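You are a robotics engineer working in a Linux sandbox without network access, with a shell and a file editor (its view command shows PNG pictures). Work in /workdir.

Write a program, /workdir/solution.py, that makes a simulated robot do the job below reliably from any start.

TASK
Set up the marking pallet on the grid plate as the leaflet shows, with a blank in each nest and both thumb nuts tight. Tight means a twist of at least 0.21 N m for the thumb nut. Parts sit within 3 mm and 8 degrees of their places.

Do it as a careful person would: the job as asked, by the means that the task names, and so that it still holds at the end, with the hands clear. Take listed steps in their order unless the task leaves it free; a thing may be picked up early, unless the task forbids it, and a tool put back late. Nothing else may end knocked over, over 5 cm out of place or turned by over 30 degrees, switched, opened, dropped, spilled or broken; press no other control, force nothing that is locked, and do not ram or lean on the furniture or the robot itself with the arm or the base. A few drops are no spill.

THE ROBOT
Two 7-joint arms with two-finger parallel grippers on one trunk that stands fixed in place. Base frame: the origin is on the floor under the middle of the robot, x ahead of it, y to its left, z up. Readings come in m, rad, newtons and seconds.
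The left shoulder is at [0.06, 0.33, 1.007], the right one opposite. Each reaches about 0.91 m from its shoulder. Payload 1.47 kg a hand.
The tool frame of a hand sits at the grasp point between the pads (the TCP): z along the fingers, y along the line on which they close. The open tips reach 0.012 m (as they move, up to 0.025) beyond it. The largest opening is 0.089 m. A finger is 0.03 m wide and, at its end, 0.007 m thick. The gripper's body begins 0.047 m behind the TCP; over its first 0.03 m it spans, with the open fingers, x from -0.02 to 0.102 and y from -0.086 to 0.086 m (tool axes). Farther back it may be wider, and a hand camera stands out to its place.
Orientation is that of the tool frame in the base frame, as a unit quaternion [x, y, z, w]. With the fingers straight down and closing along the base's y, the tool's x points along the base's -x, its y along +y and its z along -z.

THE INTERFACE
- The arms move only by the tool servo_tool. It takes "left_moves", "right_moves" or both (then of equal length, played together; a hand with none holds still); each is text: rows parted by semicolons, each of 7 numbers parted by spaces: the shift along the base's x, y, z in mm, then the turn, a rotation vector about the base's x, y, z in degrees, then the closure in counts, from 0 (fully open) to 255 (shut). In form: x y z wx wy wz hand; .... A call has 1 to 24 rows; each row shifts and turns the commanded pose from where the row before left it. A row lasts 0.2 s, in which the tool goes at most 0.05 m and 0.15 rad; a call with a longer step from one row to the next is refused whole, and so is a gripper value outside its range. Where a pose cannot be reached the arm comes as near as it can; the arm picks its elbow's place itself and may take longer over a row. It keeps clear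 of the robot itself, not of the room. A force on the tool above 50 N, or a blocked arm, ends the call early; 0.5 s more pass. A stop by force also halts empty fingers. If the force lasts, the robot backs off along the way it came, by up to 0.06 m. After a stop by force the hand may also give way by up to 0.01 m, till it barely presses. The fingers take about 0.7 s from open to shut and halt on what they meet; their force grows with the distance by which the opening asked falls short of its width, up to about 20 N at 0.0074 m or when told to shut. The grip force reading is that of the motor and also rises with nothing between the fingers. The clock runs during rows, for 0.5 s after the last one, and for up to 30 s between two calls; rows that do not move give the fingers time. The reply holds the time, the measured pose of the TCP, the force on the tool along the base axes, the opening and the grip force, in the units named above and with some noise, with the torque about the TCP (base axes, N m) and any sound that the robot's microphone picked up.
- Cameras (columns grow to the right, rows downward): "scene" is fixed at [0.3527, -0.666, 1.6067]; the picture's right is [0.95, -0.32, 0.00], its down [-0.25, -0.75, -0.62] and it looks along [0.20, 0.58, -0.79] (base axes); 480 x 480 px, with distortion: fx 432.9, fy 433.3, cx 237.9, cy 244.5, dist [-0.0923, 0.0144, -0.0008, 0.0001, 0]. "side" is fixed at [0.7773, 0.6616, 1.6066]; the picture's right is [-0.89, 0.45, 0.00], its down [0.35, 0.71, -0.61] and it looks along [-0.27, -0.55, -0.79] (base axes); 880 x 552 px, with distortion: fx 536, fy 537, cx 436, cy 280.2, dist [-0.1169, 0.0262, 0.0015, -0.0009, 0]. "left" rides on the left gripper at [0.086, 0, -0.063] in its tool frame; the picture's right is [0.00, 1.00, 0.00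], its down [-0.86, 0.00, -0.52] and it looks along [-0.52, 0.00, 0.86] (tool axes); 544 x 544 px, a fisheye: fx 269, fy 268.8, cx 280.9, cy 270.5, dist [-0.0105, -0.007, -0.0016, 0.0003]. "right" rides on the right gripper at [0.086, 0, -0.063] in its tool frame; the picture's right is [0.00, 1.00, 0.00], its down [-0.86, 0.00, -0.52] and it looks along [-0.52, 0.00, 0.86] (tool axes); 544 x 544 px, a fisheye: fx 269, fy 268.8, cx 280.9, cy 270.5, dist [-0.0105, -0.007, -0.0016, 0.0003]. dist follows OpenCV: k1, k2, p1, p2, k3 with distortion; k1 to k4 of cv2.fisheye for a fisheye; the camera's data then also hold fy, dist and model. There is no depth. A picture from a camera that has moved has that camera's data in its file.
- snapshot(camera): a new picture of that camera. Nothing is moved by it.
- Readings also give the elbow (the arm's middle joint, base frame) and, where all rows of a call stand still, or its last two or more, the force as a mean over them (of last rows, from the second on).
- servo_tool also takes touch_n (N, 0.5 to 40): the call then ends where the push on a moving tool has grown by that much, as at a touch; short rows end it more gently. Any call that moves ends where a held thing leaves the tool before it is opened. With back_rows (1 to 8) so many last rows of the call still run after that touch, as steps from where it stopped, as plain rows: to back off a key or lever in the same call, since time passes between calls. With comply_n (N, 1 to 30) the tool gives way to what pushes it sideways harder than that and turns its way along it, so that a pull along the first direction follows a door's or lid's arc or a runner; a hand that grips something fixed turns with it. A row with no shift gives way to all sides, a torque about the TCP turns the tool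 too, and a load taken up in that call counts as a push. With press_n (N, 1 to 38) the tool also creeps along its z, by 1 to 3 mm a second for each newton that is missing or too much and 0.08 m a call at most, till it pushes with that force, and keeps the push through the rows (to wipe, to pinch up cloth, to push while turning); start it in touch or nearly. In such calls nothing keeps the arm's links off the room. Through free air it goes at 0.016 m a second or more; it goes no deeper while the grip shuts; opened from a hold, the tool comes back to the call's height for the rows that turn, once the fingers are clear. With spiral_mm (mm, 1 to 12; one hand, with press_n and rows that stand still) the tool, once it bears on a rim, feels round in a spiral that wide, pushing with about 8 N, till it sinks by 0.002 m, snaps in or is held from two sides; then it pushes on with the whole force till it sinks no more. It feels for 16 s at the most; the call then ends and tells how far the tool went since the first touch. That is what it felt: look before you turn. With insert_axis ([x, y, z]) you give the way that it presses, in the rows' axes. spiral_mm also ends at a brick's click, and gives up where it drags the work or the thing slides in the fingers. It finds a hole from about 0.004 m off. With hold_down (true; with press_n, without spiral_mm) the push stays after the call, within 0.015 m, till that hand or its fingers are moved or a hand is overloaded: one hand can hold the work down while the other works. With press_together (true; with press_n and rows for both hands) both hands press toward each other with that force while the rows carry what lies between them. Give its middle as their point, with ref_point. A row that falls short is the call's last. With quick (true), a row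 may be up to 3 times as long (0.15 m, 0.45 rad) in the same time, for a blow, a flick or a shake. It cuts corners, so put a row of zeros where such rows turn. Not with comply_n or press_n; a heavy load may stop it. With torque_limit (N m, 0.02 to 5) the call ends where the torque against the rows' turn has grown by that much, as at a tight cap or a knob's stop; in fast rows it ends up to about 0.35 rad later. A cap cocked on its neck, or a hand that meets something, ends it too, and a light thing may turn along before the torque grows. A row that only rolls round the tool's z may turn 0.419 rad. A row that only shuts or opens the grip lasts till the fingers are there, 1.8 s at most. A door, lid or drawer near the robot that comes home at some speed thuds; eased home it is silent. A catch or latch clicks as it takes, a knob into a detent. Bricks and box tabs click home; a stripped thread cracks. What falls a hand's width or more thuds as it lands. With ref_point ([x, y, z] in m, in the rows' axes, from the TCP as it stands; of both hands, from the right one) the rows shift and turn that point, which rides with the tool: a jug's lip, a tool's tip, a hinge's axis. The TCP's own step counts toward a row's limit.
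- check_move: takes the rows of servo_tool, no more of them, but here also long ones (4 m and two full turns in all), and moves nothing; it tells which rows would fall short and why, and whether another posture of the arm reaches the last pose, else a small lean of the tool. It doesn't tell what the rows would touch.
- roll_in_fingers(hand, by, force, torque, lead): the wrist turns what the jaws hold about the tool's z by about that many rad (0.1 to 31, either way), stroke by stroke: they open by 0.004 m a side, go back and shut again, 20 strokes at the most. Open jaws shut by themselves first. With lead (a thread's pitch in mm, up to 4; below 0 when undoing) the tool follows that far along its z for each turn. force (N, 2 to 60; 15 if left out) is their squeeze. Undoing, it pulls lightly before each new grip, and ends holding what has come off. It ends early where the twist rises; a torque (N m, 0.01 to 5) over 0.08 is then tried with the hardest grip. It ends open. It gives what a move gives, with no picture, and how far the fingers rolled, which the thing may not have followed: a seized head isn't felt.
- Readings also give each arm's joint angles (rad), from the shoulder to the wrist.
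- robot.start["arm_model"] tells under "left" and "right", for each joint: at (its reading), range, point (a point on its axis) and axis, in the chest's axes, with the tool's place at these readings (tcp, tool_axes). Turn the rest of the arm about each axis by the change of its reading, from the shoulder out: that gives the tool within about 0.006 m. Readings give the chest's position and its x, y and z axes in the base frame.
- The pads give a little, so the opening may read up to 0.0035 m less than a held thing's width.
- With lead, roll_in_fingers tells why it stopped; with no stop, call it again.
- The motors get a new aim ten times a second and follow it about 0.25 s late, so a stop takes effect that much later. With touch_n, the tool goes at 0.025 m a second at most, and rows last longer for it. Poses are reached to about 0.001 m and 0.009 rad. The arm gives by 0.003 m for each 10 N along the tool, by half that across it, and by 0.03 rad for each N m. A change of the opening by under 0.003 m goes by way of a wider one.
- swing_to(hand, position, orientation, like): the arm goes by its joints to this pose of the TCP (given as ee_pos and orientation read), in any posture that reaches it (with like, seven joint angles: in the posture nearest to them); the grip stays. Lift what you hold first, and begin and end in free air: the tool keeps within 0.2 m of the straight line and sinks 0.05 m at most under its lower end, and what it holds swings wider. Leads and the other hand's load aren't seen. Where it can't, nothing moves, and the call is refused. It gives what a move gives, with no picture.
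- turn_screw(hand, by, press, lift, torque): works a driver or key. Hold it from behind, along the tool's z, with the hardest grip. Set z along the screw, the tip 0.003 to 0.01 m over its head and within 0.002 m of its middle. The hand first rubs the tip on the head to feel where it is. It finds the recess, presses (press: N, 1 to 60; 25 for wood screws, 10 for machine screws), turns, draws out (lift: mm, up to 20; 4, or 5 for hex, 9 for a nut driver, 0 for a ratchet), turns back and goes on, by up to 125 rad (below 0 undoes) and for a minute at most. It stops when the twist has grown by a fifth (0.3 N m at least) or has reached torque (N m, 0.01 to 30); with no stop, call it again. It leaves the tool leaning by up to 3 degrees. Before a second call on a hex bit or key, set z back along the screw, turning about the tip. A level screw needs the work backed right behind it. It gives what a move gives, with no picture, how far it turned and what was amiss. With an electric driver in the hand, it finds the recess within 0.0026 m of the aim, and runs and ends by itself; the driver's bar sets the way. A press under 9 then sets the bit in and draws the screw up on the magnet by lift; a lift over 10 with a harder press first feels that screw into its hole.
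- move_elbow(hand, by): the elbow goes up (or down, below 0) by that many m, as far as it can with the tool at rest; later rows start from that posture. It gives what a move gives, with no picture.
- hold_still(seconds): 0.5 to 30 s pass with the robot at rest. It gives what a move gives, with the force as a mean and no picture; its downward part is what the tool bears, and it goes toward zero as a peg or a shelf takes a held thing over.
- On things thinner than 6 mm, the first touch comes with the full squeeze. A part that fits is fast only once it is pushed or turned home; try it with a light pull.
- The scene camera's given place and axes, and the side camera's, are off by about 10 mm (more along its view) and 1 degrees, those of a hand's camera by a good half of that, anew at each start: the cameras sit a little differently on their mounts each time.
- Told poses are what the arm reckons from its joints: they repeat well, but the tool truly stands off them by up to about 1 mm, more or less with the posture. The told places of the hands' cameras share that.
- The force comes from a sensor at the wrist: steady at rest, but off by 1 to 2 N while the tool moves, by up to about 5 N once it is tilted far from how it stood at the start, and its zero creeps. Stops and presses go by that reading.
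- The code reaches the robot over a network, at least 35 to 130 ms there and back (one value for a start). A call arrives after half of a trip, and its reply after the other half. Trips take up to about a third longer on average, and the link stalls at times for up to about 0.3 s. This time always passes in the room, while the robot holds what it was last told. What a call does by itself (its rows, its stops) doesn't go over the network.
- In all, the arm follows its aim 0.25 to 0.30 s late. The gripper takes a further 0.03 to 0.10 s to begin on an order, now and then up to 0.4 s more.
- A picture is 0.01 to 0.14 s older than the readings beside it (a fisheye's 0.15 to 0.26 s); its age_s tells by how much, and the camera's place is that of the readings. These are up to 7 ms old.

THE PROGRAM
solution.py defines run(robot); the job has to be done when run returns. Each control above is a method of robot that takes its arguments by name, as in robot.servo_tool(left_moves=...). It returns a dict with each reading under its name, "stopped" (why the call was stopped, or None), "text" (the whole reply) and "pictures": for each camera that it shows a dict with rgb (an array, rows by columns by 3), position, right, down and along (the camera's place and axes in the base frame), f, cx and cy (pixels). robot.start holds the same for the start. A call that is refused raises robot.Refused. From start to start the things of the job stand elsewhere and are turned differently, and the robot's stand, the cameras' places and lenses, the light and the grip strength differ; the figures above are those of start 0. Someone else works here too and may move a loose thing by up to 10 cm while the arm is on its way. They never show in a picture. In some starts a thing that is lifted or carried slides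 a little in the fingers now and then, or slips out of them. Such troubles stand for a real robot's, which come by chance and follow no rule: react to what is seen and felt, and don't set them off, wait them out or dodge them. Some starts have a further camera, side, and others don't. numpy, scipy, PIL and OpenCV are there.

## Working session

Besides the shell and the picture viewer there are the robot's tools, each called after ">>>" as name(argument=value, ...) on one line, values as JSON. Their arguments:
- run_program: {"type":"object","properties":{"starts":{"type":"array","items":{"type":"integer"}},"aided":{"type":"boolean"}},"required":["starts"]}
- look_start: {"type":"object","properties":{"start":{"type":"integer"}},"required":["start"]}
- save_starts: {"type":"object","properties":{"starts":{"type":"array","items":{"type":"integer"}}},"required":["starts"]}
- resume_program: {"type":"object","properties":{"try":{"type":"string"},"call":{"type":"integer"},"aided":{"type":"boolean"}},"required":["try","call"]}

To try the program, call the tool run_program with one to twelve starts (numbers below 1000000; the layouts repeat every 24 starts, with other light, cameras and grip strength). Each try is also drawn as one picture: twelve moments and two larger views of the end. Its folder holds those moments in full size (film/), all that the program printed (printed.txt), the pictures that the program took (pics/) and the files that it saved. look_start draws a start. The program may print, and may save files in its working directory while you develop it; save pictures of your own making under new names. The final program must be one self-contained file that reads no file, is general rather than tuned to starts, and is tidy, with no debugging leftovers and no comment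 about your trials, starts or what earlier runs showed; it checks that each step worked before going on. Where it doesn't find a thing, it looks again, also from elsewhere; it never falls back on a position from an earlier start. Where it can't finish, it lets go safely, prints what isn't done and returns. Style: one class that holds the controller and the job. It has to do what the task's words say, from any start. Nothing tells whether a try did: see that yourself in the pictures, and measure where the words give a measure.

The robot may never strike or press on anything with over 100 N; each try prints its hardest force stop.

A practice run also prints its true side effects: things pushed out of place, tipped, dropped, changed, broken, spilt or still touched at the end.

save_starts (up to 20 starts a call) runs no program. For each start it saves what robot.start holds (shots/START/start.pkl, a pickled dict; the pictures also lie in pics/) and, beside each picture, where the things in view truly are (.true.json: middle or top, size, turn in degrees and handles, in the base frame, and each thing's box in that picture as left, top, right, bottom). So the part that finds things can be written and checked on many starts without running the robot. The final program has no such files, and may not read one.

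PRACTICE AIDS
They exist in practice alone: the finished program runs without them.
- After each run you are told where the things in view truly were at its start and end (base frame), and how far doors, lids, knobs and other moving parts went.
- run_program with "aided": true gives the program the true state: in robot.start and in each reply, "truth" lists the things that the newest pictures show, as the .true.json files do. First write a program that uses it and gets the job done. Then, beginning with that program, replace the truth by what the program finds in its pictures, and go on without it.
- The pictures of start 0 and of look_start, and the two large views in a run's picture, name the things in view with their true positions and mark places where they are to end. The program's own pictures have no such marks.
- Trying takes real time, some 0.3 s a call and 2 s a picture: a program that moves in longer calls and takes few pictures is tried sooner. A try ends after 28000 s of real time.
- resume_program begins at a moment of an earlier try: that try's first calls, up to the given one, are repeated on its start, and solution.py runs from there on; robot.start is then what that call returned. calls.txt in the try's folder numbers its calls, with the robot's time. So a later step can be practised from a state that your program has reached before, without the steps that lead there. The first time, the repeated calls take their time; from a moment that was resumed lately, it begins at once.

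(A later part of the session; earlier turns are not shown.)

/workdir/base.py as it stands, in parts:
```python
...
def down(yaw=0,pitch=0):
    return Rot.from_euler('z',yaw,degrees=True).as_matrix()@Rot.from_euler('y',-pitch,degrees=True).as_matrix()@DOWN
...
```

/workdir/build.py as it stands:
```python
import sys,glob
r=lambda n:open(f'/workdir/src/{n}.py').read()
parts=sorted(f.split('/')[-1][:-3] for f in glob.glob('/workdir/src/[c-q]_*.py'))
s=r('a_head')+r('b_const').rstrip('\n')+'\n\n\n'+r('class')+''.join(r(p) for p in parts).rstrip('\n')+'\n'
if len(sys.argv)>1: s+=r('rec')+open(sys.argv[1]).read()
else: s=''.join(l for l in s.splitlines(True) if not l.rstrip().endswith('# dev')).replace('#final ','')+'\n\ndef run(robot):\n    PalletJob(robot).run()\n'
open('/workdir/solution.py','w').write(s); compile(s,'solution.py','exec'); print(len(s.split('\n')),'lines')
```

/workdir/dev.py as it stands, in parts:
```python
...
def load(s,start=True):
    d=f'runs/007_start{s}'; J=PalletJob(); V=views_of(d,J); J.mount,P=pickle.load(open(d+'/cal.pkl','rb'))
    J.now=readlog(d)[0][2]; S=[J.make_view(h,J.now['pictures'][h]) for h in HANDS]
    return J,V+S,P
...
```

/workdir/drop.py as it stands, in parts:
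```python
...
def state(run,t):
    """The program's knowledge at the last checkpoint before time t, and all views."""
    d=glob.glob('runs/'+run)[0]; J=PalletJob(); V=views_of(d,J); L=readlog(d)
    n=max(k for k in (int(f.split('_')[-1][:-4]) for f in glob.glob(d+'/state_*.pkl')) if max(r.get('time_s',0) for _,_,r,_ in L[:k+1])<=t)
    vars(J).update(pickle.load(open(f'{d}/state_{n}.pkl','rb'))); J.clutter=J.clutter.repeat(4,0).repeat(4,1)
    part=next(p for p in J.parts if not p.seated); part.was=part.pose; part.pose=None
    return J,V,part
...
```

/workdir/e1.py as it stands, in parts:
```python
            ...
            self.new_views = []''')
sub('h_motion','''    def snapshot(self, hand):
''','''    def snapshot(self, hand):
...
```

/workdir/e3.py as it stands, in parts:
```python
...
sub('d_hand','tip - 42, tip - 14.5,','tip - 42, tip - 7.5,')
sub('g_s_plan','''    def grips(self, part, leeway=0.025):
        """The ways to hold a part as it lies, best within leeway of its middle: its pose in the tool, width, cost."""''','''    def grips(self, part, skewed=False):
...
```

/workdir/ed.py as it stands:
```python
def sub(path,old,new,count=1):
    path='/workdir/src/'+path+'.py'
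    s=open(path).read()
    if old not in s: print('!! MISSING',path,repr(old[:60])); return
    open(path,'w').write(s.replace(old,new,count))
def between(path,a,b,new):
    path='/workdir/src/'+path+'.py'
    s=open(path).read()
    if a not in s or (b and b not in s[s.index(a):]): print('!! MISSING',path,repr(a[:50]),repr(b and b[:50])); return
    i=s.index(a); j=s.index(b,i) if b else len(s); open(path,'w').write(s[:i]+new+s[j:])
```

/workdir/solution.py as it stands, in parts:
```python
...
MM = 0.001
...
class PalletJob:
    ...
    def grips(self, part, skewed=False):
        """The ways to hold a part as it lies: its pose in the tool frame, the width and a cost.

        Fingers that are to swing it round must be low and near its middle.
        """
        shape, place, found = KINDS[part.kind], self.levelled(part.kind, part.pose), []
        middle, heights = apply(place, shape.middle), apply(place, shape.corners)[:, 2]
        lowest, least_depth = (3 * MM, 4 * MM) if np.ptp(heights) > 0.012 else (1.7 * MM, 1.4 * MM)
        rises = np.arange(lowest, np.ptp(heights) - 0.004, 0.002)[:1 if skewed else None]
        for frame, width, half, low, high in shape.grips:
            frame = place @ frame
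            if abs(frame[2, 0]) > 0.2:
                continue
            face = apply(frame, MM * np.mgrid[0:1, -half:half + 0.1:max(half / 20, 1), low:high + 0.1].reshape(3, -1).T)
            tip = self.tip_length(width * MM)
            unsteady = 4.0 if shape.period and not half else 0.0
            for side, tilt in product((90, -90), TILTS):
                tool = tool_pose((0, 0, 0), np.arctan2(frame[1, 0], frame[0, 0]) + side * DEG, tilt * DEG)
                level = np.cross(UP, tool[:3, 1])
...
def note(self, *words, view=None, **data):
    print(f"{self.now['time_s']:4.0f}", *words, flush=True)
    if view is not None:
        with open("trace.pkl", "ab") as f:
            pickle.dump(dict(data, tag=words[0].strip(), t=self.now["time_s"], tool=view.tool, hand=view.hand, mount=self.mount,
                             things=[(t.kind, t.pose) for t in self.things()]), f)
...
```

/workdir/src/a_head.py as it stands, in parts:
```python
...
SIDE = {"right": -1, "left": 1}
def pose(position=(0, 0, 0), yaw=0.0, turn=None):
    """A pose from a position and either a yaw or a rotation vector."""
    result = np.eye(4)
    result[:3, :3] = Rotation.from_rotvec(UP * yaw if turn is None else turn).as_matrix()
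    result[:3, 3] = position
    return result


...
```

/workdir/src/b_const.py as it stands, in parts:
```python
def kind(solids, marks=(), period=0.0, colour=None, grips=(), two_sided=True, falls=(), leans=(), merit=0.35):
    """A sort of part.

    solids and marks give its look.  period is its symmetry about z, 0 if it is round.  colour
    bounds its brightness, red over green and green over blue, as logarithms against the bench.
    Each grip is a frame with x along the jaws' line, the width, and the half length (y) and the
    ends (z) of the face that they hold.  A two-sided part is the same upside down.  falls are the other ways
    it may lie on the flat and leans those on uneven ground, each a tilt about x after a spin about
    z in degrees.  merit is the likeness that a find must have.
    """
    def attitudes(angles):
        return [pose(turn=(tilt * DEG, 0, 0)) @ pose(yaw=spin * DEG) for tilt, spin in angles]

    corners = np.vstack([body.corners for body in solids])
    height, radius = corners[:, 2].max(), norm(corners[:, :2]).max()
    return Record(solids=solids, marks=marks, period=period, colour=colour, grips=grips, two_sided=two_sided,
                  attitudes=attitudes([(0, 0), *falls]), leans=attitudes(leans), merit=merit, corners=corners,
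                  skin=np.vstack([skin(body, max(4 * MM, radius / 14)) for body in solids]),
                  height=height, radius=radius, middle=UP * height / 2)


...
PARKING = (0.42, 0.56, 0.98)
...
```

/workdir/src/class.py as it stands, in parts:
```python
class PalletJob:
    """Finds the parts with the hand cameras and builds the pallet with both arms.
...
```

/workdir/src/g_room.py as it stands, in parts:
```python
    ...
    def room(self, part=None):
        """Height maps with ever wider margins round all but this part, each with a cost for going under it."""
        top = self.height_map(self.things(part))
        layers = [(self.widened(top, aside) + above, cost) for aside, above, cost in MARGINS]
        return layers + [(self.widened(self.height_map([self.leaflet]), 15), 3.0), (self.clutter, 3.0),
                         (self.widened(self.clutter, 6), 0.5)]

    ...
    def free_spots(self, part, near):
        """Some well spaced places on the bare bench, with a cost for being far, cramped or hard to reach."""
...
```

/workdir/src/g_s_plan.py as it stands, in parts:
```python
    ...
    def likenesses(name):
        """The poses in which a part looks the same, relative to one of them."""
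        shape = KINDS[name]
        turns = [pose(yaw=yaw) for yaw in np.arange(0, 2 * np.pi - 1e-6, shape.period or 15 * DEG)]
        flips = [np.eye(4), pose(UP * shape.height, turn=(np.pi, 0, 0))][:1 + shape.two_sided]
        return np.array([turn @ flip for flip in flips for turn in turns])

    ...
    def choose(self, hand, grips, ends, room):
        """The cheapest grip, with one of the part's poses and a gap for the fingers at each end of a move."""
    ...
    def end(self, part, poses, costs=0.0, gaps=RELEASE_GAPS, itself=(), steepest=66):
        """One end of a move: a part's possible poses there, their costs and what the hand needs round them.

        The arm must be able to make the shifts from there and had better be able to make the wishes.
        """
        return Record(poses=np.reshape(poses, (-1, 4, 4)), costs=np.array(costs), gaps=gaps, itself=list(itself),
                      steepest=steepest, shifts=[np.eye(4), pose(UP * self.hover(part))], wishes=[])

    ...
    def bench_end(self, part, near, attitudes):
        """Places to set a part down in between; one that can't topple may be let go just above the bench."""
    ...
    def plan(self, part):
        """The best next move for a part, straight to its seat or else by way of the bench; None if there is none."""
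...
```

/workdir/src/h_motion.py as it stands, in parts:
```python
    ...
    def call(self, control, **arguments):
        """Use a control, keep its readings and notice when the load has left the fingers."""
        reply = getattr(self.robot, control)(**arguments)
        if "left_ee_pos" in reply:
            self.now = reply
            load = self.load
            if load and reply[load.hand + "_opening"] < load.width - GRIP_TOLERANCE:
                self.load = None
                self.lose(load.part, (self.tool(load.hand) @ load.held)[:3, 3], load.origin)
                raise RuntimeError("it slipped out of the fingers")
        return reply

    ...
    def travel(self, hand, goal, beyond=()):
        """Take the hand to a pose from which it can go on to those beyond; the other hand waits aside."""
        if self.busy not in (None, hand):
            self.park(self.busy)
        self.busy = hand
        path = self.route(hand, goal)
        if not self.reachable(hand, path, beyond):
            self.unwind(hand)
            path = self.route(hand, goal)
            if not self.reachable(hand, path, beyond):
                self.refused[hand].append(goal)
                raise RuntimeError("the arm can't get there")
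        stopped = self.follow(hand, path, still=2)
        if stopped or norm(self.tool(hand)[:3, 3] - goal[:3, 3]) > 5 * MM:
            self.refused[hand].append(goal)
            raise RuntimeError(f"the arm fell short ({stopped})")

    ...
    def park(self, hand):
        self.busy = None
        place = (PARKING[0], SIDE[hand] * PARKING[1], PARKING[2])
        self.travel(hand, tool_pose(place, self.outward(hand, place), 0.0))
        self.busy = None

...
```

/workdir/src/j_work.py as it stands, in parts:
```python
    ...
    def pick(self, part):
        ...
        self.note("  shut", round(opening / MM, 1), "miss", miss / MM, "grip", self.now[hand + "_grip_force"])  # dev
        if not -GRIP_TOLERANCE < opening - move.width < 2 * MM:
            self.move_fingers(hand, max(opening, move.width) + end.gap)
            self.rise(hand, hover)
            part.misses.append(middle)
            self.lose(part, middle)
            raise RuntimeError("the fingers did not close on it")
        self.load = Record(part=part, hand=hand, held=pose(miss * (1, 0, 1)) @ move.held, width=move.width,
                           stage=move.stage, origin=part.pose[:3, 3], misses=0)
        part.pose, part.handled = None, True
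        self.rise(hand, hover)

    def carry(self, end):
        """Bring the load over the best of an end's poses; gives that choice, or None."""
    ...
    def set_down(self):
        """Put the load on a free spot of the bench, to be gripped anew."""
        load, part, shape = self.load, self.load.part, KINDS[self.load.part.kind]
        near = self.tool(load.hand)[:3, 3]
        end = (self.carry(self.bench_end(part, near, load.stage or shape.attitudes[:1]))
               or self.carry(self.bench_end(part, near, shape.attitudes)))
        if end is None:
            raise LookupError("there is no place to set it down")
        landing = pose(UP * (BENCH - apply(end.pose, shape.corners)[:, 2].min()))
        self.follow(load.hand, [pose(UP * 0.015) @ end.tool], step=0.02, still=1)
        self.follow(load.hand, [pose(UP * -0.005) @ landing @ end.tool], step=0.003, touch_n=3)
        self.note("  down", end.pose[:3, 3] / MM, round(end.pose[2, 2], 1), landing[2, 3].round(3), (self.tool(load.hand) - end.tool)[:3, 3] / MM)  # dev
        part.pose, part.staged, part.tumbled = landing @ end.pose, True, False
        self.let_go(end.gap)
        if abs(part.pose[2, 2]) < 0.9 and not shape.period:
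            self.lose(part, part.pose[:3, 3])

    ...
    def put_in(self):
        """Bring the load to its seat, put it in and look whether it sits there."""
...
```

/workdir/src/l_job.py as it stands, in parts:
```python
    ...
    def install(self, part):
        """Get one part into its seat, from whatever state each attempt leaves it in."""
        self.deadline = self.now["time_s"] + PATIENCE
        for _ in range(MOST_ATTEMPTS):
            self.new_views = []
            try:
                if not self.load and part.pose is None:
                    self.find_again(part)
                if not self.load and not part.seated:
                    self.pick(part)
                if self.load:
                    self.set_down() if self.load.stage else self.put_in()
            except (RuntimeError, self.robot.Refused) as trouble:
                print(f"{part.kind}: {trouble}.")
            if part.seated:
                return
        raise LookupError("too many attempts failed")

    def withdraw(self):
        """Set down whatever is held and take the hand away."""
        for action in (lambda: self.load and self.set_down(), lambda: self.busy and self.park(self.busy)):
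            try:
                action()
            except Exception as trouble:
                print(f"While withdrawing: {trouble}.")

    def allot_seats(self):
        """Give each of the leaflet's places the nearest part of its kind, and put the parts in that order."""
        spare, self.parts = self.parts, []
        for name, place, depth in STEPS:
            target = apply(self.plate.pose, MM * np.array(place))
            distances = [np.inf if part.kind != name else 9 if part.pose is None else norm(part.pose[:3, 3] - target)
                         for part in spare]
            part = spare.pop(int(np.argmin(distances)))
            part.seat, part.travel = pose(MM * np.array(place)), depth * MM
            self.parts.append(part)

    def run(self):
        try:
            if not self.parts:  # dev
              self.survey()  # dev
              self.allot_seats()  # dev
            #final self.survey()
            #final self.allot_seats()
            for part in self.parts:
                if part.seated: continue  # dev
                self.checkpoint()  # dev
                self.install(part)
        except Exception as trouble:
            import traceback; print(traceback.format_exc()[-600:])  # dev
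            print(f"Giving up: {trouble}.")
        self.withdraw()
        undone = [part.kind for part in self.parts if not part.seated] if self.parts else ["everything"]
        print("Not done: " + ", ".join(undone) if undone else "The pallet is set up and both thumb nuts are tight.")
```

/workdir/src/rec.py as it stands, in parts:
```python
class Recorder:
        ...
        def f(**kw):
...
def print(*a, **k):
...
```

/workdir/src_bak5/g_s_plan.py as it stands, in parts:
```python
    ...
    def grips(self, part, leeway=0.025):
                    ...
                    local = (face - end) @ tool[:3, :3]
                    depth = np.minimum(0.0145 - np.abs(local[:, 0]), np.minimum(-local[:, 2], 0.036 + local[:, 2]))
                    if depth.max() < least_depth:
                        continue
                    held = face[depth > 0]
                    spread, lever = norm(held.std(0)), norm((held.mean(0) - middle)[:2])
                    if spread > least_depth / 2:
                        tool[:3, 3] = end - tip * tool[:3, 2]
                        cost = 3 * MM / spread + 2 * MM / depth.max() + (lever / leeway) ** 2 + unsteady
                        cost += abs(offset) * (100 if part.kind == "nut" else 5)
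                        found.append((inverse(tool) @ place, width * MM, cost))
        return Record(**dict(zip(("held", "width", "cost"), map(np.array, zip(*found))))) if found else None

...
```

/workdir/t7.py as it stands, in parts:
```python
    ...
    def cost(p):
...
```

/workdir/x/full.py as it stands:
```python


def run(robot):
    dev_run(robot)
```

View /workdir/v/a.png

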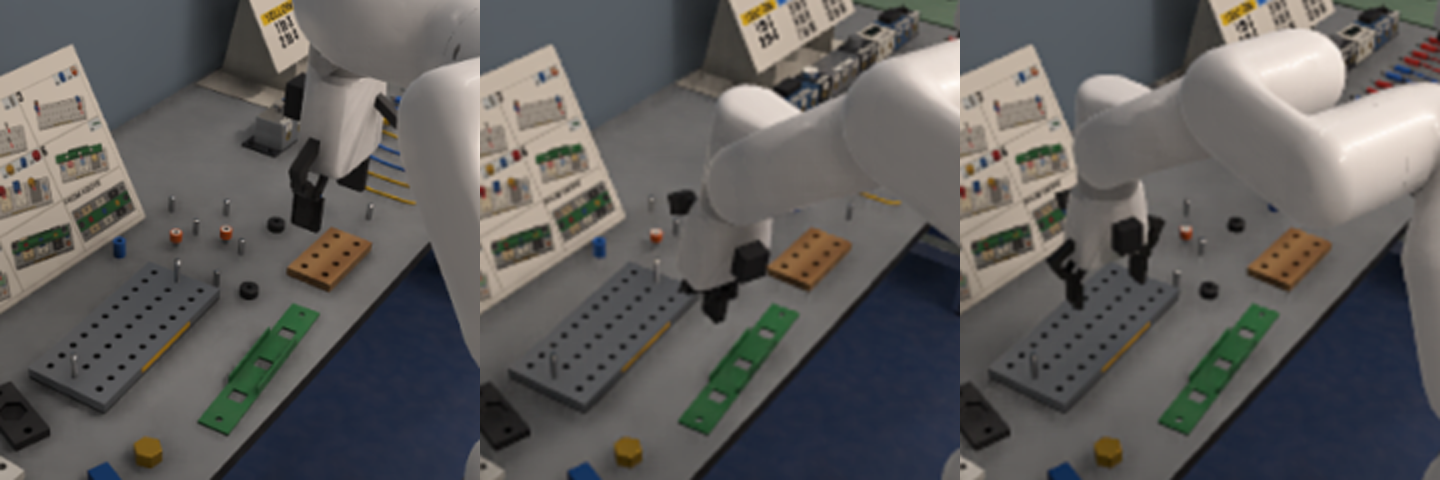

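```bash
cd /workdir; cat > e4.py <<'E'
from ed import *
sub('j_work','origin=part.pose[:3, 3], misses=0)','origin=part.pose, misses=0)')
sub('h_motion','[:3, 3], load.origin)','[:3, 3], load.origin[:3, 3])')
sub('j_work','''               or self.carry(self.bench_end(part, near, shape.attitudes)))''','''               or self.carry(self.bench_end(part, near, shape.attitudes))
               or self.carry(self.end(part, load.origin @ self.likenesses(part.kind))))''')
sub('j_work','"""Put the load on a free spot of the bench, to be gripped anew."""','"""Put the load on a free spot of the bench, or else back where it came from, to be gripped anew."""')
sub('l_job','''                if self.load:
                    self.set_down() if self.load.stage else self.put_in()
''','''                if self.load and self.load.stage:
                    self.set_down()
                elif self.load:
                    self.put_in()
''')
between('l_job','    def withdraw(self):','    def allot_seats(self):','''    def withdraw(self):
        """Set down whatever is held and take the hand away."""
        for _ in range(3):
            try:
                if self.load:
                    self.set_down()
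                if self.busy:
                    self.park(self.busy)
                return
            except (RuntimeError, LookupError, self.robot.Refused) as trouble:
                print(f"While withdrawing: {trouble}.")

''')
sub('h_motion','''        self.busy = None
        place = (PARKING[0], SIDE[hand] * PARKING[1], PARKING[2])
        self.travel(''','''        self.busy = hand
        place = (PARKING[0], SIDE[hand] * PARKING[1], PARKING[2])
        self.travel(''')
sub('a_head','''    ends (z) of the face that they hold.  A two-sided part is the same upside down.  falls are the other ways
    it may lie on the flat and leans those on uneven ground, each a tilt about x after a spin about
    z in degrees.  merit is the likeness that a find must have.''','''    ends (z) of the face that they hold.  A two-sided part is the same upside down.  falls are the
    other ways it may lie on the flat and leans those on uneven ground, each a tilt about x after a
    spin about z in degrees.  merit is the likeness that a find must have.''')
sub('h_motion','''        self.busy = hand
        place = (PARKING[0], SIDE[hand] * PARKING[1], PARKING[2])''','''        place = (PARKING[0], SIDE[hand] * PARKING[1], PARKING[2])''')
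sub('l_job','''    def run(self):
''','''    def run(self):
        """Take the leaflet's steps in their order and tell what, if anything, is left undone."""
''')
E
python e4.py; sed -n '/def park/,/def vantage/p' src/h_motion.py; cat src/l_job.py | sed -n 1,40p; python build.py x/full.py; cat > t35.py <<'E'
from drop import *
for d in sorted(glob.glob('runs/025_*')):
    J=PalletJob(); f=sorted(glob.glob(d+'/state_*.pkl'),key=lambda f:int(f.split('_')[-1][:-4]))[16]
    vars(J).update(pickle.load(open(f,'rb'))); J.clutter=J.clutter.repeat(4,0).repeat(4,1)
    part=next(p for p in J.parts if not p.seated); m=J.plan(part)
    grip=Record(held=m.held[None],width=np.array([m.width]),cost=np.zeros(1)); origin=part.pose; part.pose=None
    print(d,part.kind,len(J.free_spots(part,origin[:3,3])),J.choose(m.hand,grip,[J.end(part,origin@J.likenesses(part.kind))],J.room()).cost.round(1))
E
python t35.py
```

```text
!! MISSING /workdir/src/a_head.py '    ends (z) of the face that they hold.  A two-sided part i'
    def park(self, hand):
        place = (PARKING[0], SIDE[hand] * PARKING[1], PARKING[2])
        self.travel(hand, tool_pose(place, self.outward(hand, place), 0.0))
        self.busy = None

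    def vantage(self, hand, point, twist=0, tilt=0, height=0.1):

    # ------------------------------------------------------------------ the job

    def install(self, part):
        """Get one part into its seat, from whatever state each attempt leaves it in."""
        self.deadline = self.now["time_s"] + PATIENCE
        for _ in range(MOST_ATTEMPTS):
            self.new_views = []
            try:
                if not self.load and part.pose is None:
                    self.find_again(part)
                if not self.load and not part.seated:
                    self.pick(part)
                if self.load and self.load.stage:
                    self.set_down()
                elif self.load:
                    self.put_in()
            except (RuntimeError, self.robot.Refused) as trouble:
                print(f"{part.kind}: {trouble}.")
            if part.seated:
                return
        raise LookupError("too many attempts failed")

    def withdraw(self):
        """Set down whatever is held and take the hand away."""
        for _ in range(3):
            try:
                if self.load:
                    self.set_down()
                if self.busy:
                    self.park(self.busy)
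                return
            except (RuntimeError, LookupError, self.robot.Refused) as trouble:
                print(f"While withdrawing: {trouble}.")

    def allot_seats(self):
        """Give each of the leaflet's places the nearest part of its kind, and put the parts in that order."""
        spare, self.parts = self.parts, []
        for name, place, depth in STEPS:
            target = apply(self.plate.pose, MM * np.array(place))
2000 lines
runs/025_start2018 mask 0 0.0
runs/025_start2023 mask 0 0.0
runs/025_start2024 mask 1 0.3
runs/025_start2026 mask 0 0.1
runs/025_start2029 mask 0 0.0
runs/025_start2031 mask 0 0.0
runs/025_start2034 mask 0 0.0
runs/025_start2037 mask 0 0.0
runs/025_start2038 mask 0 0.3
runs/025_start2039 mask 0 0.0
```

```bash
cd /workdir; cat > e5.py <<'E'
from ed import *
sub('b_const','''    ends (z) of the face that they hold.  A two-sided part is the same upside down.  falls are the other ways
    it may lie on the flat and leans those on uneven ground, each a tilt about x after a spin about
    z in degrees.  merit is the likeness that a find must have.''','''    ends (z) of the face that they hold.  A two-sided part is the same upside down.  falls are the
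    other ways it may lie on the flat and leans those on uneven ground, each a tilt about x after a
    spin about z in degrees.  merit is the likeness that a find must have.''')
E
python e5.py; python build.py; cp solution.py final_v1.py; grep -n "dev\b\|\.note(\|checkpoint\|#final\|open(\|pickle\|traceback\|\.count\b" solution.py; awk 'length>120' solution.py; grep -n "print(" solution.py; python - <<'E'
import ast,builtins,symtable
src=open('/workdir/solution.py').read(); t=symtable.symtable(src,'s','exec'); G={s.get_name() for s in t.get_symbols() if s.is_assigned() or s.is_imported() or s.is_namespace()}
def walk(t):
    for s in t.get_symbols():
        if s.is_global() and s.is_referenced() and s.get_name() not in G and not hasattr(builtins,s.get_name()): print('undefined',t.get_name(),s.get_name())
    for c in t.get_children(): walk(c)
walk(t)
tree=ast.parse(src)
for f in ast.walk(tree):
    if isinstance(f,ast.FunctionDef):
        st={n.id for n in ast.walk(f) if isinstance(n,ast.Name) and isinstance(n.ctx,ast.Store)}|{a.arg for a in f.args.args}; ld={n.id for n in ast.walk(f) if isinstance(n,ast.Name) and isinstance(n.ctx,ast.Load)}
        if st-ld-{'_','self'}: print('unused',f.name,st-ld-{'_'})
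defs={f.name for c in tree.body if isinstance(c,ast.ClassDef) for f in c.body if isinstance(f,ast.FunctionDef)}
attrs={n.attr for n in ast.walk(tree) if isinstance(n,ast.Attribute) and isinstance(n.value,ast.Name) and n.value.id=='self' and isinstance(n.ctx,ast.Store)}
print({n.attr for n in ast.walk(tree) if isinstance(n,ast.Attribute) and isinstance(n.value,ast.Name) and n.value.id=='self'}-defs-attrs)
E
tail -24 solution.py; grep -n -B3 "^    # -----" solution.py | grep -c '^[0-9]*-$'
```

```text
1918 lines
                        cost = 3 * MM / spread + 2 * MM / depth.max() + (lever / (0.008 if skewed else 0.025)) ** 2 + unsteady
1351:                print(f"The arm keeps its posture: {trouble}.")
1386:                print(f"A view was left out: {trouble}.")
1874:                print(f"{part.kind}: {trouble}.")
1889:                print(f"While withdrawing: {trouble}.")
1910:            print(f"Giving up: {trouble}.")
1913:        print("Not done: " + ", ".join(undone) if undone else "The pallet is set up and both thumb nuts are tight.")
set()
        for name, place, depth in STEPS:
            target = apply(self.plate.pose, MM * np.array(place))
            distances = [np.inf if part.kind != name else 9 if part.pose is None else norm(part.pose[:3, 3] - target)
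                         for part in spare]
            part = spare.pop(int(np.argmin(distances)))
            part.seat, part.travel = pose(MM * np.array(place)), depth * MM
            self.parts.append(part)

    def run(self):
        """Take the leaflet's steps in their order and tell what, if anything, is left undone."""
        try:
            self.survey()
            self.allot_seats()
            for part in self.parts:
                self.install(part)
        except Exception as trouble:
            print(f"Giving up: {trouble}.")
        self.withdraw()
        undone = [part.kind for part in self.parts if not part.seated] if self.parts else ["everything"]
        print("Not done: " + ", ".join(undone) if undone else "The pallet is set up and both thumb nuts are tight.")


def run(robot):
    PalletJob(robot).run()
12
```

```bash
cd /workdir; cat > e6.py <<'E'
from ed import *
sub('g_s_plan','''                        cost = 3 * MM / spread + 2 * MM / depth.max() + (lever / (0.008 if skewed else 0.025)) ** 2 + unsteady''','''                        cost = 3 * MM / spread + 2 * MM / depth.max() + (lever / leeway) ** 2 + unsteady''')
sub('g_s_plan','''[:1 if skewed else None]
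''','''[:1 if skewed else None]
        leeway = 0.008 if skewed else 0.025
''')
E
python e6.py; python build.py x/full.py; python t34.py 025_start2026; python build.py; cp solution.py final_v1.py; awk 'length>120' solution.py; grep -c "# dev\|\.note(" solution.py; tail -4 solution.py; ls runs | tail -4
```

```text
2001 lines
   runs/025_start2026/state_252.pkl oblong nest (array([-38.,  42.]), 'skew', 30, 'tool in part', array([  7., -12.,  13.]))
025_start2026 1.8 2.4 1.5 1.7 2.6 4.1 3.8 2.2 2.3 2.0 5.3 41.1 2.7 2.3 0.9 1.1 0.8 3.3 6.1
  was 1.8 2.3 1.5 1.7 2.6 4.1 3.8 2.2 2.3 2.0 4.5 40.2 2.7 2.3 0.9 1.1 0.8 3.3 6.1
1919 lines
0


def run(robot):
    PalletJob(robot).run()
025_start2038
025_start2039
026_start2023
027_start2024
```

>>> run_program(starts=[3000,3001,3003,3004,3005,3006,3009,3011,3012,3014], aided=false)

```text
start 3000: the program ran to its end; ended at 874 s after 490 calls; force stops 0; side effects: none; picture: runs/028_start3000/film.png
truly, at the start (base frame, m): grid plate middle [0.698, 0.04, 0.771], turned -90.0 degrees; locating pin middle [0.764, -0.152, 0.755], turned -127.0 degrees; locating pin middle [0.719, -0.379, 0.755], turned -43.0 degrees; locating pin middle [0.735, -0.282, 0.755], turned -116.0 degrees; locating pin middle [0.64, -0.231, 0.755], turned -162.0 degrees; locating pin middle [0.787, -0.228, 0.755], turned -30.0 degrees; locating pin middle [0.839, 0.068, 0.755], turned -94.0 degrees; camera target middle [0.858, -0.309, 0.753], turned -111.0 degrees; camera target middle [0.686, -0.152, 0.753], turned -34.0 degrees; round nest middle [0.807, 0.319, 0.747], turned -84.0 degrees; cylinder cap middle [0.58, 0.379, 0.75], turned 55.0 degrees; oblong nest middle [0.678, 0.402, 0.747], turned -52.0 degrees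; spool cover middle [0.501, 0.436, 0.75], turned -5.0 degrees; hexagon nest middle [0.752, 0.239, 0.747], turned -92.0 degrees; gland blank middle [0.588, 0.31, 0.75], turned 91.0 degrees; marking mask middle [0.534, 0.095, 0.749], turned -93.0 degrees
truly, at the end (base frame, m): grid plate middle [0.698, 0.04, 0.771], turned -90.0 degrees; locating pin middle [0.658, 0.116, 0.761], turned -124.0 degrees; locating pin middle [0.658, -0.035, 0.761], turned -12.0 degrees; locating pin middle [0.738, 0.04, 0.761], turned -87.0 degrees; locating pin middle [0.658, 0.04, 0.761], turned -146.0 degrees; locating pin middle [0.738, 0.115, 0.761], turned -12.0 degrees; locating pin middle [0.738, -0.035, 0.761], turned -108.0 degrees; camera target middle [0.658, -0.085, 0.76], turned -97.0 degrees; camera target middle [0.738, 0.165, 0.76], turned -4.0 degrees; round nest middle [0.699, 0.116, 0.767], turned -90.0 degrees; cylinder cap middle [0.699, 0.115, 0.777], turned 40.0 degrees; oblong nest middle [0.699, 0.04, 0.767], turned -90.0 degrees; spool cover middle [0.699, 0.04, 0.777], turned -89.0 degrees; hexagon nest middle [0.699, -0.035, 0.767], turned -90.0 degrees; gland blank middle [0.699, -0.035, 0.777], turned 90.0 degrees; marking mask middle [0.698, 0.04, 0.796], turned -90.0 degrees
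The pallet is set up and both thumb nuts are tight.

start 3001: the program ran to its end; ended at 871 s after 476 calls; force stops 0; side effects: none; picture: runs/028_start3001/film.png
truly, at the start (base frame, m): grid plate middle [0.612, 0.112, 0.771], turned 85.0 degrees; locating pin middle [0.625, -0.129, 0.755], turned 151.0 degrees; locating pin middle [0.507, -0.04, 0.755], turned -16.0 degrees; locating pin middle [0.463, -0.077, 0.755], turned -24.0 degrees; locating pin middle [0.769, -0.127, 0.755], turned -47.0 degrees; locating pin middle [0.632, -0.283, 0.755], turned -37.0 degrees; locating pin middle [0.434, -0.209, 0.755], turned 69.0 degrees; camera target middle [0.495, -0.276, 0.753], turned 45.0 degrees; camera target middle [0.708, -0.161, 0.753], turned -36.0 degrees; round nest middle [0.756, 0.429, 0.747], turned -107.0 degrees; cylinder cap middle [0.635, 0.441, 0.75], turned 48.0 degrees; oblong nest middle [0.835, 0.537, 0.747], turned -115.0 degrees; spool cover middle [0.469, 0.425, 0.75], turned 52.0 degrees; hexagon nest middle [0.609, 0.353, 0.747], turned 66.0 degrees; gland blank middle [0.559, 0.45, 0.75], turned -46.0 degrees; marking mask middle [0.465, 0.227, 0.749], turned 97.0 degrees
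truly, at the end (base frame, m): grid plate middle [0.612, 0.112, 0.771], turned 85.0 degrees; locating pin middle [0.652, 0.109, 0.761], turned 176.0 degrees; locating pin middle [0.646, 0.034, 0.761], turned -34.0 degrees; locating pin middle [0.567, 0.041, 0.761], turned -16.0 degrees; locating pin middle [0.573, 0.115, 0.761], turned -19.0 degrees; locating pin middle [0.659, 0.183, 0.761], turned 63.0 degrees; camera target middle [0.663, 0.234, 0.76], turned 103.0 degrees; camera target middle [0.562, -0.009, 0.76], turned -25.0 degrees; round nest middle [0.607, 0.037, 0.767], turned -94.0 degrees; cylinder cap middle [0.607, 0.037, 0.777], turned -2.0 degrees; oblong nest middle [0.613, 0.112, 0.767], turned -95.0 degrees; spool cover middle [0.614, 0.111, 0.777], turned 85.0 degrees; hexagon nest middle [0.619, 0.187, 0.767], turned 85.0 degrees; gland blank middle [0.62, 0.186, 0.777], turned -95.0 degrees; marking mask middle [0.613, 0.112, 0.796], turned 85.0 degrees; mask spacer middle [0.623, 0.237, 0.774], turned -75.0 degrees
The pallet is set up and both thumb nuts are tight.

start 3003: the program ran to its end; ended at 839 s after 469 calls; force stops 0; side effects: none; picture: runs/028_start3003/film.png
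truly, at the start (base frame, m): grid plate middle [0.524, 0.05, 0.771], turned 116.0 degrees; locating pin middle [0.459, -0.208, 0.755], turned 26.0 degrees; locating pin middle [0.297, -0.132, 0.755], turned 36.0 degrees; locating pin middle [0.274, -0.204, 0.755], turned -158.0 degrees; locating pin middle [0.641, -0.149, 0.755], turned 10.0 degrees; locating pin middle [0.432, -0.254, 0.755], turned -134.0 degrees; locating pin middle [0.293, -0.017, 0.755], turned -54.0 degrees; camera target middle [0.513, -0.275, 0.753], turned -26.0 degrees; camera target middle [0.278, -0.059, 0.753], turned -49.0 degrees; round nest middle [0.588, 0.359, 0.747], turned 58.0 degrees; cylinder cap middle [0.304, 0.393, 0.75], turned -68.0 degrees; oblong nest middle [0.493, 0.502, 0.747], turned 113.0 degrees; spool cover middle [0.719, 0.389, 0.75], turned -156.0 degrees; hexagon nest middle [0.387, 0.471, 0.747], turned 9.0 degrees; gland blank middle [0.477, 0.368, 0.75], turned 152.0 degrees; marking mask middle [0.351, 0.053, 0.749], turned -93.0 degrees
truly, at the end (base frame, m): grid plate middle [0.524, 0.05, 0.771], turned 116.0 degrees; locating pin middle [0.521, -0.035, 0.761], turned 37.0 degrees; locating pin middle [0.489, 0.032, 0.761], turned 82.0 degrees; locating pin middle [0.456, 0.1, 0.761], turned -120.0 degrees; locating pin middle [0.593, 0.0, 0.761], turned 61.0 degrees; locating pin middle [0.528, 0.135, 0.761], turned -97.0 degrees; locating pin middle [0.56, 0.067, 0.761], turned -42.0 degrees; camera target middle [0.543, -0.08, 0.76], turned 0.0 degrees; camera target middle [0.505, 0.18, 0.76], turned -68.0 degrees; round nest middle [0.558, -0.018, 0.767], turned 116.0 degrees; cylinder cap middle [0.558, -0.018, 0.777], turned -103.0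 degrees; oblong nest middle [0.525, 0.049, 0.767], turned 116.0 degrees; spool cover middle [0.525, 0.049, 0.777], turned 116.0 degrees; hexagon nest middle [0.492, 0.117, 0.767], turned -64.0 degrees; gland blank middle [0.493, 0.117, 0.777], turned 115.0 degrees; marking mask middle [0.524, 0.05, 0.796], turned -64.0 degrees
spacer: it is not where it was.
The pallet is set up and both thumb nuts are tight.

start 3004: the program ran to its end; ended at 846 s after 468 calls; force stops 0; side effects: none; picture: runs/028_start3004/film.png
truly, at the start (base frame, m): grid plate middle [0.662, 0.188, 0.771], turned -90.0 degrees; locating pin middle [0.659, -0.189, 0.755], turned 91.0 degrees; locating pin middle [0.552, 0.108, 0.755], turned -152.0 degrees; locating pin middle [0.539, 0.205, 0.755], turned -61.0 degrees; locating pin middle [0.592, 0.004, 0.755], turned -48.0 degrees; locating pin middle [0.729, -0.16, 0.755], turned 56.0 degrees; locating pin middle [0.623, -0.114, 0.755], turned 142.0 degrees; camera target middle [0.62, -0.185, 0.753], turned 146.0 degrees; camera target middle [0.498, 0.013, 0.753], turned -25.0 degrees; round nest middle [0.643, 0.489, 0.747], turned -87.0 degrees; cylinder cap middle [0.561, 0.595, 0.75], turned 148.0 degrees; oblong nest middle [0.513, 0.507, 0.747], turned -102.0 degrees; spool cover middle [0.727, 0.561, 0.75], turned 166.0 degrees; hexagon nest middle [0.776, 0.418, 0.747], turned 90.0 degrees; gland blank middle [0.529, 0.407, 0.75], turned -156.0 degrees; marking mask middle [0.474, 0.196, 0.749], turned 93.0 degrees
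truly, at the end (base frame, m): grid plate middle [0.662, 0.188, 0.771], turned -90.0 degrees; locating pin middle [0.703, 0.113, 0.761], turned 106.0 degrees; locating pin middle [0.702, 0.264, 0.761], turned -122.0 degrees; locating pin middle [0.622, 0.263, 0.761], turned -45.0 degrees; locating pin middle [0.623, 0.188, 0.761], turned -32.0 degrees; locating pin middle [0.623, 0.113, 0.761], turned 88.0 degrees; locating pin middle [0.702, 0.188, 0.761], turned 171.0 degrees; camera target middle [0.623, 0.063, 0.76], turned 162.0 degrees; camera target middle [0.702, 0.314, 0.76], turned 6.0 degrees; round nest middle [0.663, 0.264, 0.767], turned -90.0 degrees; cylinder cap middle [0.663, 0.264, 0.777], turned 118.0 degrees; oblong nest middle [0.663, 0.188, 0.767], turned -90.0 degrees; spool cover middle [0.663, 0.188, 0.777], turned 90.0 degrees; hexagon nest middle [0.663, 0.113, 0.767], turned 90.0 degrees; gland blank middle [0.663, 0.113, 0.777], turned -150.0 degrees; marking mask middle [0.663, 0.188, 0.796], turned 90.0 degrees
The pallet is set up and both thumb nuts are tight.

start 3005: the program ran to its end; ended at 870 s after 467 calls; force stops 0; side effects: none; picture: runs/028_start3005/film.png
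truly, at the start (base frame, m): grid plate middle [0.607, 0.021, 0.771], turned -85.0 degrees; locating pin middle [0.591, -0.349, 0.755], turned 43.0 degrees; locating pin middle [0.469, -0.409, 0.755], turned 27.0 degrees; locating pin middle [0.577, -0.164, 0.755], turned 32.0 degrees; locating pin middle [0.69, -0.377, 0.755], turned -8.0 degrees; locating pin middle [0.5, -0.157, 0.755], turned -92.0 degrees; locating pin middle [0.556, -0.408, 0.755], turned 93.0 degrees; camera target middle [0.669, -0.167, 0.753], turned -13.0 degrees; camera target middle [0.423, -0.019, 0.753], turned 173.0 degrees; round nest middle [0.762, 0.089, 0.747], turned 176.0 degrees; cylinder cap middle [0.538, 0.299, 0.75], turned 165.0 degrees; oblong nest middle [0.774, 0.429, 0.747], turned -10.0 degrees; spool cover middle [0.605, 0.275, 0.75], turned -37.0 degrees; hexagon nest middle [0.744, 0.247, 0.747], turned -61.0 degrees; gland blank middle [0.58, 0.392, 0.75], turned -138.0 degrees; marking mask middle [0.486, 0.023, 0.749], turned -89.0 degrees
truly, at the end (base frame, m): grid plate middle [0.607, 0.022, 0.771], turned -85.0 degrees; locating pin middle [0.655, -0.049, 0.761], turned 63.0 degrees; locating pin middle [0.64, 0.1, 0.761], turned 58.0 degrees; locating pin middle [0.647, 0.025, 0.761], turned 25.0 degrees; locating pin middle [0.561, 0.092, 0.761], turned -148.0 degrees; locating pin middle [0.575, -0.057, 0.761], turned 142.0 degrees; camera target middle [0.579, -0.106, 0.76], turned -8.0 degrees; camera target middle [0.635, 0.15, 0.76], turned -164.0 degrees; round nest middle [0.601, 0.096, 0.767], turned -85.0 degrees; cylinder cap middle [0.601, 0.095, 0.777], turned 140.0 degrees; oblong nest middle [0.608, 0.021, 0.767], turned -85.0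 degrees; spool cover middle [0.609, 0.021, 0.777], turned -85.0 degrees; hexagon nest middle [0.615, -0.054, 0.767], turned -85.0 degrees; gland blank middle [0.615, -0.053, 0.777], turned -145.0 degrees; marking mask middle [0.608, 0.022, 0.796], turned -85.0 degrees; mask spacer middle [0.619, -0.103, 0.774], turned -109.0 degrees
The pallet is set up and both thumb nuts are tight.

start 3006: the program ran to its end; ended at 1286 s after 663 calls; force stops 0; side effects: none; picture: runs/028_start3006/film.png
truly, at the start (base frame, m): grid plate middle [0.592, 0.027, 0.771], turned -88.0 degrees; locating pin middle [0.688, -0.128, 0.755], turned -48.0 degrees; locating pin middle [0.387, -0.207, 0.755], turned 157.0 degrees; locating pin middle [0.372, 0.029, 0.755], turned 26.0 degrees; locating pin middle [0.431, -0.131, 0.755], turned -103.0 degrees; locating pin middle [0.693, -0.05, 0.755], turned -163.0 degrees; locating pin middle [0.499, -0.129, 0.755], turned 52.0 degrees; camera target middle [0.568, -0.403, 0.753], turned 131.0 degrees; camera target middle [0.669, -0.164, 0.753], turned -67.0 degrees; round nest middle [0.755, 0.348, 0.747], turned -162.0 degrees; cylinder cap middle [0.469, 0.229, 0.75], turned -51.0 degrees; oblong nest middle [0.598, 0.275, 0.747], turned -116.0 degrees; spool cover middle [0.481, 0.402, 0.75], turned 56.0 degrees; hexagon nest middle [0.71, 0.035, 0.747], turned 3.0 degrees; gland blank middle [0.396, 0.444, 0.75], turned 68.0 degrees; marking mask middle [0.432, 0.037, 0.749], turned -95.0 degrees
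truly, at the end (base frame, m): grid plate middle [0.592, 0.027, 0.771], turned -88.0 degrees; locating pin middle [0.63, 0.103, 0.761], turned -95.0 degrees; locating pin middle [0.554, -0.049, 0.761], turned 16.0 degrees; locating pin middle [0.634, -0.047, 0.761], turned 12.0 degrees; locating pin middle [0.632, 0.028, 0.761], turned -101.0 degrees; locating pin middle [0.55, 0.101, 0.761], turned -122.0 degrees; locating pin middle [0.552, 0.026, 0.761], turned 72.0 degrees; camera target middle [0.555, -0.099, 0.76], turned 171.0 degrees; camera target middle [0.628, 0.154, 0.76], turned -25.0 degrees; round nest middle [0.59, 0.102, 0.767], turned -88.0 degrees; cylinder cap middle [0.591, 0.102, 0.777], turned -65.0 degrees; oblong nest middle [0.592, 0.027, 0.767], turned -88.0 degrees; spool cover middle [0.593, 0.026, 0.777], turned 92.0 degrees; hexagon nest middle [0.595, -0.048, 0.767], turned 92.0 degrees; gland blank middle [0.595, -0.048, 0.777], turned -28.0 degrees; marking mask middle [0.592, 0.027, 0.796], turned -88.0 degrees
pin: it slipped out of the fingers.
pin: it slipped out of the fingers.
pin: it did not go in.
pin: it is not seen in its seat.
hexagon nest: it slipped out of the fingers.
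The pallet is set up and both thumb nuts are tight.

start 3009: the program ran to its end; ended at 965 s after 517 calls; force stops 0; side effects: none; picture: runs/028_start3009/film.png
truly, at the start (base frame, m): grid plate middle [0.668, -0.041, 0.771], turned -90.0 degrees; locating pin middle [0.769, -0.036, 0.755], turned 75.0 degrees; locating pin middle [0.656, -0.294, 0.755], turned 114.0 degrees; locating pin middle [0.565, -0.443, 0.755], turned -32.0 degrees; locating pin middle [0.761, -0.121, 0.755], turned -150.0 degrees; locating pin middle [0.792, -0.103, 0.755], turned 178.0 degrees; locating pin middle [0.626, -0.392, 0.755], turned -155.0 degrees; camera target middle [0.532, -0.449, 0.753], turned -173.0 degrees; camera target middle [0.505, -0.186, 0.753], turned 178.0 degrees; round nest middle [0.606, 0.389, 0.747], turned 90.0 degrees; cylinder cap middle [0.496, 0.206, 0.75], turned 90.0 degrees; oblong nest middle [0.735, 0.378, 0.747], turned 41.0 degrees; spool cover middle [0.618, 0.154, 0.75], turned -104.0 degrees; hexagon nest middle [0.751, 0.266, 0.747], turned -82.0 degrees; gland blank middle [0.624, 0.268, 0.75], turned -142.0 degrees; marking mask middle [0.525, -0.007, 0.749], turned 95.0 degrees
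truly, at the end (base frame, m): grid plate middle [0.669, -0.041, 0.771], turned -90.0 degrees; locating pin middle [0.629, 0.034, 0.761], turned 78.0 degrees; locating pin middle [0.709, -0.042, 0.761], turned 146.0 degrees; locating pin middle [0.708, -0.117, 0.761], turned -79.0 degrees; locating pin middle [0.629, -0.041, 0.761], turned -146.0 degrees; locating pin middle [0.709, 0.033, 0.761], turned -169.0 degrees; locating pin middle [0.628, -0.116, 0.761], turned -141.0 degrees; camera target middle [0.628, -0.166, 0.76], turned -144.0 degrees; camera target middle [0.71, 0.083, 0.76], turned -153.0 degrees; round nest middle [0.67, 0.033, 0.767], turned 90.0 degrees; cylinder cap middle [0.67, 0.033, 0.777], turned 90.0 degrees; oblong nest middle [0.669, -0.042, 0.767], turned 89.0 degrees; spool cover middle [0.67, -0.043, 0.777], turned -91.0 degrees; hexagon nest middle [0.669, -0.117, 0.767], turned -91.0 degrees; gland blank middle [0.669, -0.117, 0.777], turned 149.0 degrees; marking mask middle [0.669, -0.042, 0.796], turned 90.0 degrees
pin: it slipped out of the fingers.
pin: it has to be gripped anew.
The pallet is set up and both thumb nuts are tight.

start 3011: the program ran to its end; ended at 1030 s after 573 calls; force stops 0; side effects: none; picture: runs/028_start3011/film.png
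truly, at the start (base frame, m): grid plate middle [0.672, 0.127, 0.771], turned -89.0 degrees; locating pin middle [0.55, -0.37, 0.755], turned -95.0 degrees; locating pin middle [0.814, 0.032, 0.755], turned -125.0 degrees; locating pin middle [0.916, -0.176, 0.755], turned 99.0 degrees; locating pin middle [0.657, -0.345, 0.755], turned 55.0 degrees; locating pin middle [0.561, -0.033, 0.755], turned 24.0 degrees; locating pin middle [0.734, -0.294, 0.755], turned -99.0 degrees; camera target middle [0.696, -0.132, 0.753], turned 178.0 degrees; camera target middle [0.607, -0.362, 0.753], turned 137.0 degrees; round nest middle [0.508, 0.373, 0.747], turned -161.0 degrees; cylinder cap middle [0.872, 0.368, 0.75], turned 51.0 degrees; oblong nest middle [0.693, 0.487, 0.747], turned -106.0 degrees; spool cover middle [0.593, 0.448, 0.75], turned -4.0 degrees; hexagon nest middle [0.85, 0.473, 0.747], turned -47.0 degrees; gland blank middle [0.742, 0.362, 0.75], turned 35.0 degrees; marking mask middle [0.546, 0.15, 0.749], turned -88.0 degrees
truly, at the end (base frame, m): grid plate middle [0.672, 0.127, 0.771], turned -89.0 degrees; locating pin middle [0.712, 0.202, 0.761], turned -123.0 degrees; locating pin middle [0.633, 0.127, 0.761], turned 133.0 degrees; locating pin middle [0.634, 0.051, 0.761], turned 86.0 degrees; locating pin middle [0.632, 0.201, 0.761], turned 34.0 degrees; locating pin middle [0.713, 0.127, 0.761], turned -68.0 degrees; camera target middle [0.711, 0.252, 0.76], turned -151.0 degrees; camera target middle [0.634, 0.002, 0.76], turned -167.0 degrees; round nest middle [0.672, 0.201, 0.767], turned -89.0 degrees; cylinder cap middle [0.673, 0.201, 0.777], turned 37.0 degrees; oblong nest middle [0.673, 0.127, 0.767], turned -90.0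 degrees; spool cover middle [0.674, 0.126, 0.777], turned -90.0 degrees; hexagon nest middle [0.674, 0.052, 0.767], turned -90.0 degrees; gland blank middle [0.674, 0.051, 0.777], turned 30.0 degrees; marking mask middle [0.673, 0.127, 0.796], turned -89.0 degrees; mask spacer middle [0.674, 0.001, 0.774], turned -3.0 degrees
target: it slipped out of the fingers.
A view was left out: the arm fell short (stopped in row 1 (right hand): the held thing left the tool; the commanded pose is now the measured one).
nut: it slipped out of the fingers.
A view was left out: the arm fell short (stopped in row 1 (left hand): the held thing left the tool; the commanded pose is now the measured one).
The pallet is set up and both thumb nuts are tight.

start 3012: the program ran to its end; ended at 840 s after 461 calls; force stops 0; side effects: none; picture: runs/028_start3012/film.png
truly, at the start (base frame, m): grid plate middle [0.639, 0.095, 0.771], turned -90.0 degrees; locating pin middle [0.54, -0.09, 0.755], turned -173.0 degrees; locating pin middle [0.755, -0.131, 0.755], turned 110.0 degrees; locating pin middle [0.593, -0.089, 0.755], turned 171.0 degrees; locating pin middle [0.79, -0.222, 0.755], turned -144.0 degrees; locating pin middle [0.732, 0.132, 0.755], turned -132.0 degrees; locating pin middle [0.434, 0.142, 0.755], turned -82.0 degrees; camera target middle [0.707, -0.175, 0.753], turned -130.0 degrees; camera target middle [0.528, -0.306, 0.753], turned -108.0 degrees; round nest middle [0.73, 0.365, 0.747], turned 79.0 degrees; cylinder cap middle [0.543, 0.343, 0.75], turned 37.0 degrees; oblong nest middle [0.592, 0.441, 0.747], turned -121.0 degrees; spool cover middle [0.472, 0.396, 0.75], turned -36.0 degrees; hexagon nest middle [0.765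, 0.213, 0.747], turned -17.0 degrees; gland blank middle [0.621, 0.292, 0.75], turned -154.0 degrees; marking mask middle [0.513, 0.153, 0.749], turned -83.0 degrees
truly, at the end (base frame, m): grid plate middle [0.639, 0.095, 0.771], turned -90.0 degrees; locating pin middle [0.68, 0.095, 0.761], turned -145.0 degrees; locating pin middle [0.6, 0.02, 0.761], turned 125.0 degrees; locating pin middle [0.6, 0.095, 0.761], turned -146.0 degrees; locating pin middle [0.68, 0.02, 0.761], turned -125.0 degrees; locating pin middle [0.6, 0.17, 0.761], turned -146.0 degrees; locating pin middle [0.68, 0.17, 0.761], turned -68.0 degrees; camera target middle [0.68, 0.22, 0.76], turned -84.0 degrees; camera target middle [0.6, -0.03, 0.76], turned -123.0 degrees; round nest middle [0.64, 0.169, 0.767], turned 90.0 degrees; cylinder cap middle [0.641, 0.169, 0.777], turned 22.0 degrees; oblong nest middle [0.64, 0.095, 0.767], turned -90.0 degrees; spool cover middle [0.64, 0.094, 0.777], turned -90.0 degrees; hexagon nest middle [0.64, 0.019, 0.767], turned 90.0 degrees; gland blank middle [0.64, 0.019, 0.777], turned -151.0 degrees; marking mask middle [0.64, 0.095, 0.796], turned -90.0 degrees
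The pallet is set up and both thumb nuts are tight.

start 3014: the program ran to its end; ended at 846 s after 474 calls; force stops 0; side effects: none; picture: runs/028_start3014/film.png
truly, at the start (base frame, m): grid plate middle [0.648, 0.14, 0.771], turned -90.0 degrees; locating pin middle [0.535, -0.013, 0.755], turned 43.0 degrees; locating pin middle [0.657, -0.102, 0.755], turned -69.0 degrees; locating pin middle [0.504, -0.27, 0.755], turned 13.0 degrees; locating pin middle [0.578, -0.088, 0.755], turned -84.0 degrees; locating pin middle [0.435, -0.209, 0.755], turned 112.0 degrees; locating pin middle [0.449, -0.021, 0.755], turned -69.0 degrees; camera target middle [0.62, -0.151, 0.753], turned -176.0 degrees; camera target middle [0.58, -0.228, 0.753], turned 117.0 degrees; round nest middle [0.669, 0.386, 0.747], turned -80.0 degrees; cylinder cap middle [0.572, 0.534, 0.75], turned -140.0 degrees; oblong nest middle [0.484, 0.472, 0.747], turned -21.0 degrees; spool cover middle [0.772, 0.291, 0.75], turned -15.0 degrees; hexagon nest middle [0.569, 0.403, 0.747], turned 1.0 degrees; gland blank middle [0.706, 0.526, 0.75], turned -178.0 degrees; marking mask middle [0.474, 0.195, 0.749], turned -94.0 degrees
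truly, at the end (base frame, m): grid plate middle [0.648, 0.14, 0.771], turned -90.0 degrees; locating pin middle [0.608, 0.216, 0.761], turned 56.0 degrees; locating pin middle [0.688, 0.216, 0.761], turned -55.0 degrees; locating pin middle [0.688, 0.065, 0.761], turned 49.0 degrees; locating pin middle [0.688, 0.14, 0.761], turned -101.0 degrees; locating pin middle [0.608, 0.065, 0.761], turned 146.0 degrees; locating pin middle [0.608, 0.14, 0.761], turned -34.0 degrees; camera target middle [0.688, 0.266, 0.76], turned -123.0 degrees; camera target middle [0.608, 0.016, 0.76], turned 132.0 degrees; round nest middle [0.649, 0.216, 0.767], turned -90.0 degrees; cylinder cap middle [0.649, 0.216, 0.777], turned 175.0 degrees; oblong nest middle [0.649, 0.14, 0.767], turned -90.0 degrees; spool cover middle [0.649, 0.14, 0.777], turned -90.0 degrees; hexagon nest middle [0.649, 0.065, 0.767], turned -90.0 degrees; gland blank middle [0.649, 0.065, 0.777], turned -150.0 degrees; marking mask middle [0.649, 0.141, 0.796], turned -90.0 degrees
The pallet is set up and both thumb nuts are tight.
```

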